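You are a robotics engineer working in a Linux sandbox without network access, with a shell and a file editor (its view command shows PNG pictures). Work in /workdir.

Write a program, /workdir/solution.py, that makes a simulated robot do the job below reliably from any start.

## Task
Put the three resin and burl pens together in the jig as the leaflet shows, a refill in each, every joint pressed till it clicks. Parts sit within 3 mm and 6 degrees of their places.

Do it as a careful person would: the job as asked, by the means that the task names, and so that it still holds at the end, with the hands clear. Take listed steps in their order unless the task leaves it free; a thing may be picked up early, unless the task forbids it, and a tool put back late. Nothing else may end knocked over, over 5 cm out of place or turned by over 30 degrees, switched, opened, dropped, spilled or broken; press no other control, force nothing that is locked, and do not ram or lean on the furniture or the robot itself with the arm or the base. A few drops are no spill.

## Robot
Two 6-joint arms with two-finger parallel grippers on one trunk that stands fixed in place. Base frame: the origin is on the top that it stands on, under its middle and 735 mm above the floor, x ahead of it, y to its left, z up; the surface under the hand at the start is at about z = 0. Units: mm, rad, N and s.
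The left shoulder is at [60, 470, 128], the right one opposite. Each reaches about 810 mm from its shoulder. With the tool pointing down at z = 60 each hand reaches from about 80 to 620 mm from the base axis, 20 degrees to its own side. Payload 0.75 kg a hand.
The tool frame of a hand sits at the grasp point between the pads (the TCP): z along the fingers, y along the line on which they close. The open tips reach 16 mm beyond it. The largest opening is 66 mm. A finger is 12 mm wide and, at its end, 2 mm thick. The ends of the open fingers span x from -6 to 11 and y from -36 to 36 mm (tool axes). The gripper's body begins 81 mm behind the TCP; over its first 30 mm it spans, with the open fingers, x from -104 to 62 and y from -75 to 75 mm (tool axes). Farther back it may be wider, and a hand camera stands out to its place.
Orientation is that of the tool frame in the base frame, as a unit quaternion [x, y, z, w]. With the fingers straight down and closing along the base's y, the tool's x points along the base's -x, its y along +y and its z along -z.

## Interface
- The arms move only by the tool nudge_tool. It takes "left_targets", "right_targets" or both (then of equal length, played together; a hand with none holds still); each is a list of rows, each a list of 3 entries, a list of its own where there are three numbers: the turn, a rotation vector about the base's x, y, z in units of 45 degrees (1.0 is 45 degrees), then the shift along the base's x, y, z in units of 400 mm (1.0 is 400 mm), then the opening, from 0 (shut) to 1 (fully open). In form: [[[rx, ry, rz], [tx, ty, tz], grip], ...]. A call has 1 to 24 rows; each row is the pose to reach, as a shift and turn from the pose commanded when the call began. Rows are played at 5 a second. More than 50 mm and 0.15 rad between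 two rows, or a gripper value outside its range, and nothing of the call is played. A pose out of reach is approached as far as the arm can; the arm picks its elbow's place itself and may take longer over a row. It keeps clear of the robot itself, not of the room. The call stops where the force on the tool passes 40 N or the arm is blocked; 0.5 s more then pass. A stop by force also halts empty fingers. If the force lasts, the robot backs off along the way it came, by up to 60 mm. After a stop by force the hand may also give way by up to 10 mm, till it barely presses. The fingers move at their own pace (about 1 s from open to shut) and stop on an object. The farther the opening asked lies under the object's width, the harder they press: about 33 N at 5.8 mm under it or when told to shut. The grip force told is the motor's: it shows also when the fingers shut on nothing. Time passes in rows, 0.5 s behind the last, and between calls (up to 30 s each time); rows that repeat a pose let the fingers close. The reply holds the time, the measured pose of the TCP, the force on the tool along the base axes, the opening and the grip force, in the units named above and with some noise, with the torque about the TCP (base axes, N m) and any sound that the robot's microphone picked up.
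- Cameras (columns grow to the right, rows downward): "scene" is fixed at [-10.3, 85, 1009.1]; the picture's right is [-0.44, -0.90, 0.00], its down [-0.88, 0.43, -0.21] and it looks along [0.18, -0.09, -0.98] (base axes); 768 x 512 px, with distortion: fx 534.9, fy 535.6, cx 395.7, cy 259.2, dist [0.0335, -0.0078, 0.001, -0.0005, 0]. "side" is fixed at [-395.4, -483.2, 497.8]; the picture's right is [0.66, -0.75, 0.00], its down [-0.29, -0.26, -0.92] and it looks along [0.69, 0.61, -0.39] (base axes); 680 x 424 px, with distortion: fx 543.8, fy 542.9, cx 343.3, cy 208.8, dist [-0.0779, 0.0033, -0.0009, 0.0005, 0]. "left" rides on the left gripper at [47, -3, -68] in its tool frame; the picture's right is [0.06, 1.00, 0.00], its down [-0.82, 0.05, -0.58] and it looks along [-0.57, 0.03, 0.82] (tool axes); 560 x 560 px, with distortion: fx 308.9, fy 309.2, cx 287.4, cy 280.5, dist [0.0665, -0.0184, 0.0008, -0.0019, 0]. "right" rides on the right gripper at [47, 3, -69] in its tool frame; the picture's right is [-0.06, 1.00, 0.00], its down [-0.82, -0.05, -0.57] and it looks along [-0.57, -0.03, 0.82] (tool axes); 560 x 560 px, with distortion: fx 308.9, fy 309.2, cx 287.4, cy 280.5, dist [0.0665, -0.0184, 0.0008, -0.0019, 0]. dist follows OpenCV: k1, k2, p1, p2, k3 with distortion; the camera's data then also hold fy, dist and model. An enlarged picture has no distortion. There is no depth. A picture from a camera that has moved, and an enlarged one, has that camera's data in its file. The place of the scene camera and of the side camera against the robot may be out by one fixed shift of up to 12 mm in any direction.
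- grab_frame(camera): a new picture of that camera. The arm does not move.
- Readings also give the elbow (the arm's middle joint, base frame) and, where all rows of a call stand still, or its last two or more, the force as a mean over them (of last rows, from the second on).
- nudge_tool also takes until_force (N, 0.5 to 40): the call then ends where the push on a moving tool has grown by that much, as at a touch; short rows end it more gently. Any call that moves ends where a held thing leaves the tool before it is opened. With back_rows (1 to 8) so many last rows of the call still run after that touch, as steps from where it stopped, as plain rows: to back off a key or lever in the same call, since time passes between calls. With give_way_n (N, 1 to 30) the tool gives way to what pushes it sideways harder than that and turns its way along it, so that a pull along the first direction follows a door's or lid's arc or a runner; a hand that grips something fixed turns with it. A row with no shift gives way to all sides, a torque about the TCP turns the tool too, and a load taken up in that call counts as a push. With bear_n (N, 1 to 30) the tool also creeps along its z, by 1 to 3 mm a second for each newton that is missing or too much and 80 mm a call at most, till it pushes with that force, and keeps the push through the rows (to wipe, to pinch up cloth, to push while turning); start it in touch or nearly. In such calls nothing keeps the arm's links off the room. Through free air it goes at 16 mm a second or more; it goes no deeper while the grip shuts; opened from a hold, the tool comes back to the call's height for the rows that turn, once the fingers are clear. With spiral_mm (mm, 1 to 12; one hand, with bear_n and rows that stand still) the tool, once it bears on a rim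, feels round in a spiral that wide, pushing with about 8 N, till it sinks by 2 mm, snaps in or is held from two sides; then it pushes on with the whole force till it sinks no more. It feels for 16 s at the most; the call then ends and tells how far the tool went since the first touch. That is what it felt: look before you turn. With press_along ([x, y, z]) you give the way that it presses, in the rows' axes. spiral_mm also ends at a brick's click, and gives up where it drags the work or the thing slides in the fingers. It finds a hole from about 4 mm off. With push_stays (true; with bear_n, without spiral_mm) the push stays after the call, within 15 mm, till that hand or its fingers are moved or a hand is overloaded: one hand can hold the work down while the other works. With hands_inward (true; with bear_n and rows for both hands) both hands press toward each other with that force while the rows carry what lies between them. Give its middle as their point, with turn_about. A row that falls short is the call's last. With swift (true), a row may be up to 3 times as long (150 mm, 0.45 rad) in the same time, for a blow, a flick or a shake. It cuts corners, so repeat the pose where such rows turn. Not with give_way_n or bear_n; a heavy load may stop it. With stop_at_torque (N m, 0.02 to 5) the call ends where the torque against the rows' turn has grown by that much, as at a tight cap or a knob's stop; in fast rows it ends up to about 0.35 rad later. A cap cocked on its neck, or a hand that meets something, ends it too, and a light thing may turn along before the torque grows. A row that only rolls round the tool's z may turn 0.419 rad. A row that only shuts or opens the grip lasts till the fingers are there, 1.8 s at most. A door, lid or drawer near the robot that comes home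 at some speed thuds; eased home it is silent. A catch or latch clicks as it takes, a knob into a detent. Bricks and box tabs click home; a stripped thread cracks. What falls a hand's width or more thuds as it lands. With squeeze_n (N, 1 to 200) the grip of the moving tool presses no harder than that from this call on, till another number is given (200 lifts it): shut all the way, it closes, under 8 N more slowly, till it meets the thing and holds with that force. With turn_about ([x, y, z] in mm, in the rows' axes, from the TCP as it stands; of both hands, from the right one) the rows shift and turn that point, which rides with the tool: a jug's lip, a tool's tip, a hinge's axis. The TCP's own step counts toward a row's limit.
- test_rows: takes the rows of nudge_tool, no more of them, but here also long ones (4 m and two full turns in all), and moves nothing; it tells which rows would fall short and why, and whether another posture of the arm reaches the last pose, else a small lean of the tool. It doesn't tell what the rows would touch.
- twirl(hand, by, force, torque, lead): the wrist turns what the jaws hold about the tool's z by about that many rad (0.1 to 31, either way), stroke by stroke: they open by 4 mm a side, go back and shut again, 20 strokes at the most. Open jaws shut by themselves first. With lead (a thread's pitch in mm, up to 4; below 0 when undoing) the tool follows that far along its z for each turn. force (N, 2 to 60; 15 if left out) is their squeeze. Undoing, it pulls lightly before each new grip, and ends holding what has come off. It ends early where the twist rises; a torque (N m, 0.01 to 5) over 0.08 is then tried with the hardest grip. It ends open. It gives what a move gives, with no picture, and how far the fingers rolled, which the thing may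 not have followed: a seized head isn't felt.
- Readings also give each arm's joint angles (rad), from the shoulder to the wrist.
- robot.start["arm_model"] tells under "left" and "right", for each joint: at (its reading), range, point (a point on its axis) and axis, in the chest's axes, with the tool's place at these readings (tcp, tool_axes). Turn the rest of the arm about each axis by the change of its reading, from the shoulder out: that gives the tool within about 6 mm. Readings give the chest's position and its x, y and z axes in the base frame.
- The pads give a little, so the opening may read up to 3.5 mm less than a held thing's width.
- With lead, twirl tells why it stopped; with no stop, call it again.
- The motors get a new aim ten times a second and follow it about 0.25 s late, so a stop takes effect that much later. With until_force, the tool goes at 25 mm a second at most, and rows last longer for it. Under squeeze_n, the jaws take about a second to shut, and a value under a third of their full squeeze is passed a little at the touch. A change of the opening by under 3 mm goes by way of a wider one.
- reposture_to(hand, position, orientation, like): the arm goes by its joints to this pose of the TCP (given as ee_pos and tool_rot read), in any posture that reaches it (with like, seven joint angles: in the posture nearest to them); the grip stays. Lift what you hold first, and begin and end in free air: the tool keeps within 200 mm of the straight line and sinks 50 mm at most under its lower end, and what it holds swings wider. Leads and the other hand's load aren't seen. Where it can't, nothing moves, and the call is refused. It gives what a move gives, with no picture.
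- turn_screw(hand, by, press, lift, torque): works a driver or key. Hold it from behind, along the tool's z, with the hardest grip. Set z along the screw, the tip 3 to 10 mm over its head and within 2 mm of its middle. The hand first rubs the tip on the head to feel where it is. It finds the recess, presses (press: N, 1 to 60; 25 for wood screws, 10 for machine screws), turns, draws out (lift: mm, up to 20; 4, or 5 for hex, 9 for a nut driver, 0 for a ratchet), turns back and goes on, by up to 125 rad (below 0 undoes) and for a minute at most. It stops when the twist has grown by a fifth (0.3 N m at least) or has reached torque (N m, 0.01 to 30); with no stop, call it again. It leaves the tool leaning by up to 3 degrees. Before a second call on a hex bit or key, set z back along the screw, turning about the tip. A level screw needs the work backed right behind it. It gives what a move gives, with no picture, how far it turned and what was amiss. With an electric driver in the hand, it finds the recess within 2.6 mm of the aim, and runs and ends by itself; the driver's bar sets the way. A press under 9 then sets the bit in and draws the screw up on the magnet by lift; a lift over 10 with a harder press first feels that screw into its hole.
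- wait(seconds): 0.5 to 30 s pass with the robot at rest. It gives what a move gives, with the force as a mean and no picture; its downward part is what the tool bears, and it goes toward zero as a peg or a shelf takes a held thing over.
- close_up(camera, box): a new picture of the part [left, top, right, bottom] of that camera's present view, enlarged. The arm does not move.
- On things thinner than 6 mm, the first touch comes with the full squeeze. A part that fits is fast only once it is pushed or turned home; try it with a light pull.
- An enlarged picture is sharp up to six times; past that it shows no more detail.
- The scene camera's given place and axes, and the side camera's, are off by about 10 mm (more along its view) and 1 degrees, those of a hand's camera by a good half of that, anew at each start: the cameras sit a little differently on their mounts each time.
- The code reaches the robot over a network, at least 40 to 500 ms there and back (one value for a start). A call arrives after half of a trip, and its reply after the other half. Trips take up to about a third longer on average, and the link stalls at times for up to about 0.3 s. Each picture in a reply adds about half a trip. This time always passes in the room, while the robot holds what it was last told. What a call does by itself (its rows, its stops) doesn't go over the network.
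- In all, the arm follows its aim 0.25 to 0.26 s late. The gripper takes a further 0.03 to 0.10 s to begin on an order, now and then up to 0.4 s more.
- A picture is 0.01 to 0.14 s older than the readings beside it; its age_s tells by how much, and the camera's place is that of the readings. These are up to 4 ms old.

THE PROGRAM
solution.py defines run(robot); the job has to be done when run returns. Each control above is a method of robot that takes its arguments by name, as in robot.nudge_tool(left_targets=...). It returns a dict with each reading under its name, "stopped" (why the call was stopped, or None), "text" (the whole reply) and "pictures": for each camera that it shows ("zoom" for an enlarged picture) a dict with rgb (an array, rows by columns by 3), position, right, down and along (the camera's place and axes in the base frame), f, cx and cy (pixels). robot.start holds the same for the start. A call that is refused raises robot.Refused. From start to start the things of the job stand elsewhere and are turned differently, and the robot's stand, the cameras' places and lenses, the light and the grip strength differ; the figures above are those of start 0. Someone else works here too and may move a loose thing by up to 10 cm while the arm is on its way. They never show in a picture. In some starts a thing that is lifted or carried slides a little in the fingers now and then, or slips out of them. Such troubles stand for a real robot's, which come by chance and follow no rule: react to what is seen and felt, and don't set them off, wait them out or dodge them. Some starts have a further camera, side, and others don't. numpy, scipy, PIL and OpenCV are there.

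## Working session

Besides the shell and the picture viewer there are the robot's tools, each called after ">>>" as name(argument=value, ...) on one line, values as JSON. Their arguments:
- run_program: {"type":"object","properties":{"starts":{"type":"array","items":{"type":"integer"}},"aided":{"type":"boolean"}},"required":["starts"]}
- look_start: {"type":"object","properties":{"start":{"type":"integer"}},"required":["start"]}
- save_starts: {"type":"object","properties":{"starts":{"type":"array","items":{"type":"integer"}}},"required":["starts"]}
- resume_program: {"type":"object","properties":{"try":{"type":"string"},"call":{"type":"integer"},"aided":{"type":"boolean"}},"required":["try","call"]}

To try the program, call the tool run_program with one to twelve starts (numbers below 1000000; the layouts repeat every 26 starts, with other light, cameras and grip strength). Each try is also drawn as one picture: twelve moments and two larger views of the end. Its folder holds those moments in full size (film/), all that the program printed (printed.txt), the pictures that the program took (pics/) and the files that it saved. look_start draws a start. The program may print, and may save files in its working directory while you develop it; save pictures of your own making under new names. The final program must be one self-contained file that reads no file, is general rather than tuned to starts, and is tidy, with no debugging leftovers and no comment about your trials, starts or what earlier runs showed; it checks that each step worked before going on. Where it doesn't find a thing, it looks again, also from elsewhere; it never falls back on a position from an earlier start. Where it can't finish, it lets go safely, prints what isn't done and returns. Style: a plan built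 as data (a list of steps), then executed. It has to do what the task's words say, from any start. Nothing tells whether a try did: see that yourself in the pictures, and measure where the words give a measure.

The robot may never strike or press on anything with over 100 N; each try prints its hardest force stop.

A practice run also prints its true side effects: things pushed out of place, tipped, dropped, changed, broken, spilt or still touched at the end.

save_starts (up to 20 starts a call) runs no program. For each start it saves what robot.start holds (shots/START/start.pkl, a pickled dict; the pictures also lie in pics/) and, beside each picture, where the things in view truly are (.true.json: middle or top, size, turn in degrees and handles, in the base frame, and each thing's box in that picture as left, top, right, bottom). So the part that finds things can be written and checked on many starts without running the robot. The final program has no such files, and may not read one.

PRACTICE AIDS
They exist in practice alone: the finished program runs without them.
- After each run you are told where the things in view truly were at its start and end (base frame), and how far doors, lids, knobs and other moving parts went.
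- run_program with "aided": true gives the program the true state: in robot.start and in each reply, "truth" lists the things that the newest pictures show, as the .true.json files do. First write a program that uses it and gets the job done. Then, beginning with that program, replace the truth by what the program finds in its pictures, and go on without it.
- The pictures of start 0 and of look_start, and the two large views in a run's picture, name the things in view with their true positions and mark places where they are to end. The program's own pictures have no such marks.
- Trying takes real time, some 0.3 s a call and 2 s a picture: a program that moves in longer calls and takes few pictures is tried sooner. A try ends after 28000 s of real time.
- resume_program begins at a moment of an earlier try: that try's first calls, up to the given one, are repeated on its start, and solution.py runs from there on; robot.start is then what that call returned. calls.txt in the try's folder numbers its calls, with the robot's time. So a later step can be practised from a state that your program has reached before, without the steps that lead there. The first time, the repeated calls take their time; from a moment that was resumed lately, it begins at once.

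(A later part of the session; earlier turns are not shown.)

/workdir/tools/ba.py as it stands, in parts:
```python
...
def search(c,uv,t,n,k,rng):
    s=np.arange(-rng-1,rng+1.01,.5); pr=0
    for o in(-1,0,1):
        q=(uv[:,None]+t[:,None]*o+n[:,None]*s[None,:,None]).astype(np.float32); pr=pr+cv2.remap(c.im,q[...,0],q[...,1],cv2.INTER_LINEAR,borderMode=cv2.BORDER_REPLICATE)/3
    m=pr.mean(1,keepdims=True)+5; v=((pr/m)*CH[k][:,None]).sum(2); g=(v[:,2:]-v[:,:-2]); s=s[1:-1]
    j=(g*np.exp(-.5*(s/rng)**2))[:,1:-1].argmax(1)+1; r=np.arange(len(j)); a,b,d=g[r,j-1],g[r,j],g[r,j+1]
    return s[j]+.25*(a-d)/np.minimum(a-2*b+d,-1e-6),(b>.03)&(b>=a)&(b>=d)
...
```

```bash
cd /workdir && cat src/g_arm.py
```

```text
# ------------------------------------------------------------------------------------ moving

class Trouble(Exception):
    """Something did not go as planned; the step may be tried again."""


STIFFNESS = np.array([43.0, 265.0, 227.0, 78.0, 45.0, 10.4])   # of the joints, N m per rad
FRICTION = np.array([4.5, 10.0, 5.5, 2.5, 3.0, 4.5]) * 1e-3    # how far they trail, rad
NIMBLE = np.array([1.0, 0.6, 1.0, 3.0, 3.0, 0.0]) * 1e-3       # their shares in a fine correction
WIDEST = 66.0
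PINCH = np.array([3.3, 0.0, 12.0])   # the point of the tool that is put on a part's axis


class Servo:
    """Learns how far each soft joint's command has to lead: for gravity, always, and for friction."""

    def __init__(self):
        self.gains = np.column_stack([-5 / STIFFNESS, np.zeros(6), FRICTION])
        self.covariance = np.array([np.diag(np.square([2 / stiffness, 0.002, 0.3 * friction]))
                                    for stiffness, friction in zip(STIFFNESS, FRICTION)])

    def lead(self, leverage, direction):
        return (self.gains * np.column_stack([leverage, np.ones(6), direction])).sum(1)

    def learn(self, leverage, direction, trailed, joints):
        for j in joints:
            terms, covariance = np.array([leverage[j], 1, direction[j]]), self.covariance[j]
            covariance[1, 1] += 0.0007 ** 2
            gain = covariance @ terms / (terms @ covariance @ terms + 0.002 ** 2)
            self.gains[j] += gain * np.clip(trailed[j] - terms @ self.gains[j], -0.012, 0.012)
            covariance -= np.outer(gain, terms @ covariance)


class Arm:
    """One arm with its hand and camera.  Poses are true ones, in the board's frame."""

    def __init__(self, robot, side):
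        self.robot, self.side = robot, side
        self.linkage = Linkage(robot.start["arm_model"][side], robot.start["chest position"])
        self.servo = Servo()
        self.command = None      # the commanded joint angles, while they are known
        self.opening = WIDEST    # the commanded opening
        self.clicks = 0          # joints heard to take, less those heard to come apart
        self.calibrated = False
        self.balance = np.ones(3)
        self.read(robot.start)
        self.lens = Picture(robot.start["pictures"][side])
        mount = inverse(self.linkage.tool(self.q)) @ self.lens.told
        self.calibration = Calibration(self.linkage, pose(), mount)
        self.calibrate_mount(self.lens)

    @property
    def tool(self):
        return self.calibration.tool(self.q)

    @property
    def camera(self):
        return self.calibration.camera(self.q)

    def angles(self, tool):
        """Joint angles for a pose, or None where the arm can't take it."""
        q = self.calibration.angles(tool)
        return q if self.linkage.slack(q) > 0 else None

    def listen(self, reply):
        heard = " ".join(re.findall("heard: (.*)", reply["text"]))
        self.clicks += heard.count("snap") + heard.count("click") - heard.count("pop")

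    def read(self, reply):
        self.listen(reply)
        self.joints = list(reply[f"{self.side}_joint angles"])
        self.width = reply[f"{self.side}_width"]
        self.refine(reply[f"{self.side}_ee_pos"])

    def refine(self, position):
        """Refine the coarse readings of the joints by the finer one of the tool's place."""
        q = np.array(self.joints)[MOVING_JOINTS] * self.linkage.signs
        slopes = self.linkage.slopes(q, (0, 0, 0))
        miss = position - self.linkage.tool(q)[:3, 3]
        self.q = q + slopes.T @ np.linalg.solve(slopes @ slopes.T + 200 ** 2 * np.eye(3), miss)

    def lead(self, q, direction=np.zeros(6)):
        return self.servo.lead(self.linkage.leverage(q), direction)

    def anchor(self):
        """Command the pose that the arm is in, so that later shifts start from a known command."""
        if self.command is None:
            command = self.q + self.lead(self.q)
            tool = self.linkage.tool(command)
            self.read(self.robot.reposture_to(
                hand=self.side, position=tool[:3, 3].tolist(), like=self.joints,
                orientation=Rotation.from_matrix(tool[:3, :3]).as_quat().tolist()))
            self.command = command

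    def rows(self, tools):
        """The argument that asks the robot for these poses, which are in its own frame."""
        start = self.linkage.tool(self.q if self.command is None else self.command)
        return {f"{self.side}_targets": [[(turn_vector(tool[:3, :3] @ start[:3, :3].T) / (math.pi / 4)).tolist(),
                                          ((tool - start)[:3, 3] / 400).tolist(), self.opening / WIDEST]
                                         for tool in tools]}

    def fouls(self, tool):
        """Whether the robot finds a pose too near the foot of this arm."""
        goal = self.linkage.tool(self.angles(tool))
        outward = (goal[:3, 3] - self.linkage.shoulder) * (1, 1, 0)
        if np.linalg.norm(outward) > 230 or goal[2, 3] > 150:
            return False
        tools = [shifted(goal, share * (unit(outward) + UP)) for share in (90, -5)]
        return "robot's body" in self.robot.test_rows(**self.rows(tools))["text"]

    def play(self, commands):
        for first in range(0, len(commands), 24):
            self.anchor()
            batch, before = commands[first:first + 24], self.q
            reply = self.robot.nudge_tool(**self.rows(map(self.linkage.tool, batch)))
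            self.read(reply)
            note("play", self, reply, batch)  # DEV
            self.calibration.travelled(self.q - before)
            changed = any(words in reply["text"] for words in ("now the measured", "out of reach"))
            self.command = None if changed or reply["stopped"] else batch[-1]
            if reply["stopped"]:
                raise Trouble(f"the {self.side} arm was stopped ({reply['stopped']})")

    def follow(self, path, free=True):
        """Go along joint angles, leading each joint by what gravity and friction take from it."""
        points, commands = [self.q, *path], []
        for k, q in enumerate(path):
            ahead = points[min(k + 4, len(path))] - points[max(0, min(k, len(path) - 8))]
            direction = np.clip(ahead / 0.002, -1, 1)
            commands.append(q + self.lead(q, direction))
        self.play(commands + commands[-1:] * 2 + [path[-1] + self.lead(path[-1])])
        if free:
            moved = (np.abs(direction) == 1) & ((self.q - points[0]) * direction > 0.004)
            note("learn", self, direction, commands[-1] - self.q, moved, self.lead(self.q, direction), points[0])  # DEV
            self.servo.learn(self.linkage.leverage(self.q), direction, commands[-1] - self.q,
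                             np.flatnonzero(moved))

    def between(self, start, end, eased=False):
        """Joint angles from start to end, close enough together to be played as rows."""
        count = 4 if eased else 1
        while True:
            shares = np.linspace(0, 1, count + 1)
            path = start + np.outer((1 - np.cos(math.pi * shares)) / 2 if eased else shares, end - start)
            tools = [self.linkage.tool(q) for q in path]
            steps = np.array([step_between(a, b) for a, b in zip(tools, tools[1:])])
            excess = max(np.linalg.norm(steps[:, 3:], axis=1).max() / 38,
                         np.linalg.norm(steps[:, :3], axis=1).max() / 0.12)
            if excess <= 1:
                return list(path[1:])
            count = math.ceil(count * excess)

    def line(self, goal, pace=3.0, free=True):
        """Move the tool straight to a pose, by `pace` mm a row."""
        start = self.tool
        step = step_between(start, goal)
        count = math.ceil(max(np.linalg.norm(step[3:]), 200 * np.linalg.norm(step[:3]), 3 * pace) / pace)
        path = [self.calibration.angles(blend(start, goal, k / count)) for k in range(1, count + 1)]
        if any(q is None for q in path) or np.abs(np.diff([self.q, *path], axis=0)).max() > 0.3:
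            raise Trouble(f"the {self.side} arm can't go straight there")
        self.follow(path, free)

    def slopes(self, q, point):
        return self.calibration.origin()[:3, :3] @ self.linkage.slopes(q, point)

    def inch(self, step, eagerness=1.0):
        """Turn some joints by a small step, while the others stand still."""
        self.anchor()
        direction = np.sign(step) * (np.abs(step) > 0.0005)
        rest = np.where(direction != 0, self.q + self.lead(self.q), self.command)
        friction = (self.lead(self.q, direction) - self.lead(self.q)) * eagerness
        step = step * np.abs(direction)
        shares = np.linspace(0, 1, 3 + int(np.abs(step).max() / 0.003))
        self.play([rest + 0.6 * friction] + [rest + friction + share * step for share in (*shares[1:], 1, 1)]
                  + [rest + step])

    def lift_step(self, height):
        """The step of the shoulder alone that lifts the tool so far."""
        return np.eye(6)[1] * height / self.slopes(self.q, PINCH)[2, 1]

    def settle(self, goal, point=PINCH, aside=0.7, upward=1.3):
        """Bring a point of the tool to where the goal has it.  Tells whether it got near enough."""
        eagerness, weights = np.ones(6), np.array([1, 1, 0.3])
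        for tries in range(15):
            miss, before = carry(goal, point) - carry(self.tool, point), self.q
            note("settle", miss)  # DEV
            easing = 1 + max(0, tries - 8) / 10
            near = np.linalg.norm(miss[:2]) < aside * easing
            if near and abs(miss[2]) < upward * easing:
                return True
            if np.linalg.norm(miss[:2]) > 5:
                self.line(shifted(goal, UP * max(0, -miss[2])), 1.0)
                continue
            if near or abs(miss[2]) > upward + 1:
                step = self.lift_step(0.8 * miss[2])
            else:
                slopes = weights[:, None] * self.slopes(self.q, point) * NIMBLE
                step = NIMBLE * (slopes.T @ np.linalg.solve(slopes @ slopes.T + 0.04 * np.eye(3), miss * weights))
            self.inch(step, eagerness)
            done, asked = (self.q - before) * np.sign(step), np.abs(step)
            eagerness += (asked > 0.0005) * (0.2 * (done < 0.3 * asked) - 0.2 * (done > asked + 0.002))
        return False

    def bear(self, goal, point, force, extra=0.0):
        """Push with a force (N, a vector) at a point of the tool, which is to stay at the goal.

        Returns by how much the joints miss the goal; `extra` is added to their commands.
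        """
        q = self.calibration.angles(goal)
        if q is None:
            raise Trouble(f"the {self.side} arm can't press there")
        twist = force @ self.slopes(q, point) / 1000 / STIFFNESS
        command = q + self.lead(q, np.clip(twist / 0.004, -1, 1) * (0, 1, 0.7, 0, 0, 0)) + twist + extra
        self.anchor()
        halfway = (self.command + command) / 2
        self.play(self.between(self.command, halfway) + self.between(halfway, command))
        return q - self.q

    def grip(self, opening):
        self.opening = opening
        self.anchor()
        self.play([self.command] * 2)

    def picture(self, box=None):
        reply = (self.robot.grab_frame(camera=self.side) if box is None
                 else self.robot.close_up(camera=self.side, box=[float(edge) for edge in box]))
        self.listen(reply)
        if "heard" in reply["text"]: note("heard in picture", reply["text"])  # DEV
        picture = Picture(reply["pictures"][self.side if box is None else "zoom"], self.balance)
        self.refine((picture.told @ inverse(self.calibration.told_mount))[:3, 3])
        picture.pose = self.camera
        hide_fingers(picture, self.calibration.mount(), self.width)
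        note("picture", self, picture, box)  # DEV
        return picture

    def close_up(self, points):
        """An enlarged picture of these points."""
        pixels = self.lens.pixels(carry(inverse(self.camera), points))
        low, high = np.clip([pixels.min(0), pixels.max(0)], 0, self.lens.size)
        half = np.clip((high - low).max() / 2 + 12, self.lens.size.min() / 12, self.lens.size.min() / 2 - 1)
        middle = np.clip((low + high) / 2, half, self.lens.size - 1 - half)
        return self.picture([*(middle - half), *(middle + half)])

    def calibrate_mount(self, picture):
        """Learn how the camera sits on the hand from where it sees the fingers."""
        def fingers(state):
            return inverse(self.calibration.mount(state))

        outline = finger_outline(self.width)
        guess, _, trust = self.calibration.predict(fingers)
        matches = [match_edges(picture, lambda eye: outline, guess, trust, (20, 12, 6, 3, 2),
                               shifted(guess, (x, y, z)))
                   for x in (-8, 0, 8) for y in (-8, 0, 8) for z in range(-28, 29, 7)]
        note("fingers", self.side, max(m.share for m in matches))  # DEV
        self.calibration.correct(fingers, max(matches, key=lambda match: match.found))

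    def look(self):
        """A picture by which the arm is calibrated against the board."""
        def board(state):
            return inverse(self.calibration.camera(self.q, state))

        picture = self.picture()
        guess, _, trust = self.calibration.predict(board)
        match = match_edges(picture, board_outline, guess, trust, (10, 6, 4, 3, 2))
        for swing in (0.05, 0.16) if self.calibrated else (0.16,):
            if not self.calibrated or match.share < 0.7:
                match = max(match, search_board(picture, guess, trust, swing), key=lambda match: match.found)
        before = self.tool  # DEV
        if match.share > 0.48 and match.found > (30 if self.calibrated else 80):
            self.calibration.correct(board, match)
            picture.pose = self.camera
            balance = white_balance(picture)
            if balance is not None:
                balance = self.balance + (balance - self.balance) * (0.2 if self.calibrated else 1)
                picture.smooth *= balance / self.balance
                self.balance = balance
            self.calibrated = True
        note("look", self, picture, match, step_between(before, self.tool))  # DEV
        return picture
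```

```bash
cd /workdir && python3 - <<'E'
import re,glob,numpy as np
rows=[]
for f in sorted(glob.glob('runs/04[0-9]_start*/out.txt')):
    for l in open(f):
        m=re.search(r'fit (\d+) held (.*?) (\d+)/(\d+) .*change \[(.*?)\] \[(.*?)\]',l)
        if m:
            a=np.array(m.group(5).split(),float); t=np.array(m.group(6).split(),float)
            rows.append((f[5:17],m.group(1),m.group(2),m.group(3),m.group(4),a,t))
print(len(rows))
big=[r for r in rows if abs(r[6][2])>2 or abs(r[5][1])>5 or abs(r[5][0])>5 or abs(r[5][2])>10]
print(len(big))
for r in big[:70]: print(*r)
E
cat src/b_picture.py | sed -n 1,229p
```

```text
2772
17
040_start1/o 259 gold band 114 143 [-0.1 -0.9 -0. ] [ 1.1 -0.1 -2.6]
040_start1/o 360 teal refill 21 29 [ 0.   5.9 -0. ] [-7.6  0.  -0.7]
040_start2/o 301 black band 101 136 [ 0.1 -7.   0. ] [3.  0.1 0.9]
040_start6/o 197 teal long barrel 73 80 [ 0.2 -1.5  0. ] [0.6 0.3 2.1]
040_start8/o 338 teal refill 17 26 [ 1.   5.2 -0. ] [-6.7  1.5 -0.6]
042_start1/o 613 purple short barrel 42 82 [0.7 5.7 0. ] [-0.  -0.1 -1.5]
044_start13/ 313 gold band 119 126 [ 1.7 -0.4  0. ] [ 0.9  0.6 -2.3]
044_start16/ 776 gold clip cap 53 69 [ 0.5 -1.8 11.7] [-0.1 -0.  -2.9]
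044_start18/ 321 black band 116 131 [ 0.  -0.2 -0. ] [-0.5  0.  -2.6]
044_start4/o 176 red long barrel 58 76 [-0.7 -4.6 -0. ] [ 3.9 -0.4 -3.3]
044_start4/o 201 red long barrel 47 107 [ -0.3 -15.5   0. ] [12.8 -0.5  4.4]
044_start5/o 804 gold clip cap 46 63 [ 0.4 -0.6  4. ] [0.1 0.1 2.3]
046_start16/ 874 black clip cap 40 52 [-0.   0.6 12. ] [-0.9  0.1  0.7]
047_start16/ 877 black clip cap 58 65 [-0.1 -0.6 11.8] [ 0.3 -0.  -0.3]
049_start40/ 318 silver band 99 134 [-0.1 -0.8  0. ] [-0.2 -0.  -2.2]
049_start50/ 771 black clip cap 42 49 [ -0.1  -0.5 -12.5] [-0.1  0.1 -0.4]
049_start51/ 469 teal refill 42 43 [0.1 5.7 0. ] [-8.4  0.1  0.3]
# ------------------------------------------------------------------------------------ pictures

def chroma(rgb):
    """Red against green and blue against green."""
    levels = np.log(np.asarray(rgb, np.float32) + 6)
    return levels[..., ::2] - levels[..., 1:2]


class Picture:
    """A camera picture with its lens.  `told` is the reported camera pose, `pose` the true one."""

    def __init__(self, data, balance=1.0):
        self.rgb = np.asarray(data["rgb"])
        self.smooth = cv2.GaussianBlur((self.rgb * balance).astype(np.float32), (0, 0), 0.7)
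        self.size = np.array(self.rgb.shape[1::-1])
        self.focal = np.array([data["f"], data.get("fy", data["f"])], float)
        self.centre = np.array([data["cx"], data["cy"]], float)
        self.distortion = np.array(data.get("dist", np.zeros(5)), float)
        axes = np.column_stack([data["right"], data["down"], data["along"]])
        self.told = pose(data["position"], Rotation.from_matrix(axes).as_matrix())
        self.pose = self.told.copy()
        self.hidden = np.zeros(self.rgb.shape[:2], np.uint8)
        self.edge_maps = {}

    def pixels(self, points):
        """Pixels of points given in the camera's own frame."""
        depth = np.maximum(points[..., 2], 1.0)
        x, y = points[..., 0] / depth, points[..., 1] / depth
        k1, k2, p1, p2, _ = self.distortion
        r2 = np.minimum(x * x + y * y, 2.2)
        gain = 1 + k1 * r2 + k2 * r2 * r2
        bent = np.stack([x * gain + 2 * p1 * x * y + p2 * (r2 + 2 * x * x),
                         y * gain + 2 * p2 * x * y + p1 * (r2 + 2 * y * y)], -1)
        return bent * self.focal + self.centre

    def project(self, points):
        return self.pixels(carry(inverse(self.pose), points))

    def rays(self, pixels):
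        lens = np.array([[self.focal[0], 0, self.centre[0]], [0, self.focal[1], self.centre[1]],
                         [0, 0, 1]])
        flat = cv2.undistortPoints(np.asarray(pixels, float).reshape(-1, 1, 2), lens,
                                   self.distortion).reshape(-1, 2)
        return unit(np.column_stack([flat, np.ones(len(flat))])) @ self.pose[:3, :3].T

    def on_level(self, pixels, height):
        rays, eye = self.rays(pixels), self.pose[:3, 3]
        return eye + rays * ((height - eye[2]) / np.minimum(rays[:, 2:], -1e-3))

    def shows(self, pixels, border=3):
        inside = np.all((pixels > border) & (pixels < self.size - 1 - border), axis=-1)
        column, row = np.moveaxis(np.where(inside[..., None], pixels, 0).astype(int), -1, 0)
        return inside & (self.hidden[row, column] == 0)

    def sample(self, pixels, image=None):
        grid = np.asarray(pixels, np.float32)
        rows = grid.reshape(-1, grid.shape[-2], 2)
        values = cv2.remap(self.smooth if image is None else image, rows, None, cv2.INTER_LINEAR,
                           borderMode=cv2.BORDER_REPLICATE)
        return values.reshape(*grid.shape[:-1], -1)

    def patch(self, pixels, margin=0):
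        """A mask of the convex hull of these pixels."""
        hull = cv2.convexHull(np.clip(pixels, -1e4, 1e4).astype(np.int32))
        mask = cv2.fillConvexPoly(np.zeros_like(self.hidden), hull, 1)
        return cv2.polylines(mask, [hull], True, 1, max(1, int(2 * margin)))

    def hide(self, pixels, margin=3):
        self.hidden |= self.patch(pixels, margin)

    def edges(self, shrink):
        """How much of an edge there is, from 0 to 1, across each of eight directions."""
        if shrink not in self.edge_maps:
            rows, columns = self.size[::-1] // shrink
            small = cv2.resize(self.smooth[:rows * shrink, :columns * shrink], (columns, rows),
                               interpolation=cv2.INTER_AREA)
            dx, dy = (cv2.Sobel(np.log(small + 10), -1, *order) for order in ((1, 0), (0, 1)))
            change = [np.linalg.norm(dx * math.cos(angle) + dy * math.sin(angle), axis=-1)
                      for angle in np.arange(8) * math.pi / 8]
            self.edge_maps[shrink] = [
                cv2.GaussianBlur(np.clip((change[i] - 0.8 * change[i - 4]) / 0.6, 0, 1), (0, 0), 0.8)
                for i in range(8)]
        return self.edge_maps[shrink]


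@dataclass
class Outline:
    """Points on a model's visible edges, in the model's frame.

    Seen from the camera, the body lies to the left of the tangent.  `contrast` weighs the colour
    channels so that the sum rises into the body; all zeros stand for any change of colour.
    """
    points: np.ndarray
    tangents: np.ndarray
    contrast: np.ndarray


@dataclass
class Match:
    pose: np.ndarray          # of the model, in the camera's frame
    information: np.ndarray   # what the picture alone tells about a step of that pose
    found: int                # edge points that fit
    expected: int             # edge points that should show

    @property
    def share(self):
        return self.found / max(self.expected, 1)


def edge_profiles(picture, model_pose, outline, reach):
    """Edge strength across each shown outline point: points, pixels, normals, offsets, strength."""
    seen = carry(model_pose, outline.points)
    pixels = picture.pixels(seen)
    keep = picture.shows(pixels) & (seen[:, 2] > 15)
    points, pixels, contrast = outline.points[keep], pixels[keep], outline.contrast[keep]
    along = unit(picture.pixels(carry(model_pose, points + 0.05 * outline.tangents[keep])) - pixels)
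    across = np.column_stack([along[:, 1], -along[:, 0]])
    offsets = np.arange(-reach - 1.0, reach + 1.01, 0.5)
    if not len(points):
        return points, pixels, across, offsets[1:-1], np.zeros((0, len(offsets) - 2))
    line = pixels[:, None] + across[:, None] * offsets[:, None]
    colour = sum(picture.sample(line + side * along[:, None]) for side in (-1.5, 0, 1.5)) / 3
    change = (colour[:, 2:] - colour[:, :-2]) / (colour.mean(1, keepdims=True) + 8)
    strength = np.where(contrast.any(1)[:, None], np.einsum("nsc,nc->ns", change, contrast),
                        np.sqrt((change ** 2).mean(2)))
    return points, pixels, across, offsets[1:-1], strength


def pose_slopes(picture, model_pose, points, across):
    """How far each point moves across its edge, in pixels, for a step of the model's pose."""
    here = picture.pixels(carry(model_pose, points))
    sizes = np.array([1e-4] * 3 + [1e-2] * 3)
    moved = [picture.pixels(carry(stepped(model_pose, step), points)) for step in np.diag(sizes)]
    return np.column_stack([((there - here) * across).sum(1) for there in moved]) / sizes


def match_edges(picture, outline_for, guess, trust, reaches, start=None, noise=0.5, worth=200):
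    """Fit a model's pose in the camera's frame to the picture's edges.

    `trust` is the information matrix of the guess, `reaches` the search widths (pixels) from
    coarse to fine, and `outline_for(eye)` gives the edges visible from a point of the model's frame.
    All edge points together count as `worth` independent ones at the most.
    """
    current = guess if start is None else start
    result = Match(current, np.zeros((6, 6)), 0, 0)
    for reach in reaches:
        outline = outline_for(inverse(current)[:3, 3])
        points, pixels, across, offsets, strength = edge_profiles(picture, current, outline, reach)
        rows = np.arange(len(points))
        favoured = np.minimum(strength, 0.12 + 0.25 * strength) * np.exp(-0.7 * (offsets / reach) ** 2)
        peaks = (strength[:, 1:-1] >= strength[:, :-2]) & (strength[:, 1:-1] >= strength[:, 2:])
        best = (favoured[:, 1:-1] * peaks).argmax(1) + 1
        before, peak, after = (strength[rows, best + side] for side in (-1, 0, 1))
        sharp = (peak > 0.025) & (peak >= before) & (peak >= after)
        if sharp.sum() < 8:
            return Match(current, np.zeros((6, 6)), 0, len(points))
        offset = offsets[best] + 0.25 * (before - after) / np.minimum(before - 2 * peak + after, -1e-6)
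        targets = (pixels + across * offset[:, None])[sharp]
        points, across = points[sharp], across[sharp]
        width = max(noise, reach / 6)
        for _ in range(4):
            misses = ((targets - picture.pixels(carry(current, points))) * across).sum(1)
            slopes = pose_slopes(picture, current, points, across)
            weights = min(0.25, worth / len(points)) / (width ** 2 + misses ** 2)
            information = slopes.T @ (slopes * weights[:, None])
            pull = slopes.T @ (weights * misses) - trust @ step_between(guess, current)
            current = stepped(current, np.linalg.solve(information + trust, pull))
        result = Match(current, information, int((np.abs(misses) < 1.6 * width).sum()), len(rows))
    return result


def peaks(score, count, apart):
    """(value, row, column) of the highest peaks of a map, at least `apart` cells from each other."""
    score, found = score.astype(np.float32), []
    for _ in range(count):
        _, value, _, (column, row) = cv2.minMaxLoc(score)
        found.append((value, row, column))
        cv2.circle(score, (column, row), apart, -1e9, -1)
    return found


def slide(picture, outline_for, guess, trust, count=1):
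    """Slide a model's outline over the picture: the best scores, each with its pose in the camera's frame."""
    outline = outline_for(inverse(guess)[:3, 3])
    pixels = picture.pixels(carry(guess, outline.points))
    shown = picture.shows(pixels)
    if shown.sum() < 12:
        return [(0.0, guess)]
    points, pixels = outline.points[shown], pixels[shown]
    along = picture.pixels(carry(guess, points + 0.05 * outline.tangents[shown])) - pixels
    directions = np.round(np.arctan2(-along[:, 0], along[:, 1]) * 8 / math.pi).astype(int) % 8
    middle = points.mean(0)
    slopes = pose_slopes(picture, guess, np.array([middle, middle]), np.eye(2))
    gain = np.linalg.solve(trust, slopes.T)
    wander = slopes @ gain
    shrink = max(1, round(0.4 * picture.focal[0] / carry(guess, middle)[2]))
    span = int(np.clip(3 * math.sqrt(wander.diagonal().max()) / shrink, 2, 120))
    maps = [np.pad(edges, span + 1, constant_values=0.15) for edges in picture.edges(shrink)]
    score = sum(maps[direction][row + 1:row + 2 * span + 2, column + 1:column + 2 * span + 2]
                for direction, (column, row) in zip(directions, (pixels // shrink).astype(int)))
    shifts = np.stack(np.meshgrid(*[np.arange(-span, span + 1) * shrink] * 2), -1)
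    score = score / len(points) - 0.008 * (shifts @ np.linalg.inv(wander) * shifts).sum(-1)
    return [(value, stepped(guess, gain @ np.linalg.solve(wander, shifts[row, column])))
            for value, row, column in peaks(score, count, 3) if value > -1]


def locate(picture, outline_for, guess, trust, starts=None, worth=15, tries=3, likely=lambda frame: True):
    """Fit a model near a guess.  The poses, also that of the match, are in the board's frame."""
    def seen(frame):
        return inverse(picture.pose) @ frame

    def merit(match):
        step = step_between(seen(guess), match.pose)
        return match.found / most - 0.006 * step @ trust @ step + 0.3 * likely(picture.pose @ match.pose)

    scale = picture.focal[0] / max(seen(guess)[2, 3], 60)
    noise = max(0.5, 0.08 * scale)
    reaches = [max(noise * 4, scale * reach) for reach in (2.0, 1.2, 0.7, 0.4, 0.3)]
    slid = sorted((scored for start in starts or [guess]
                   for scored in slide(picture, outline_for, seen(start), trust, 1 if starts else tries)),
                  key=lambda scored: -scored[0])
    matches = [match_edges(picture, outline_for, seen(guess), trust, reaches[first:], start, noise, worth)
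               for first, start in [(2, None)] + [(0, start) for _, start in slid[:tries]]]
    most = max(1, *(match.expected for match in matches))
    match = max(matches, key=merit)
    match.pose = picture.pose @ match.pose
    return match
```

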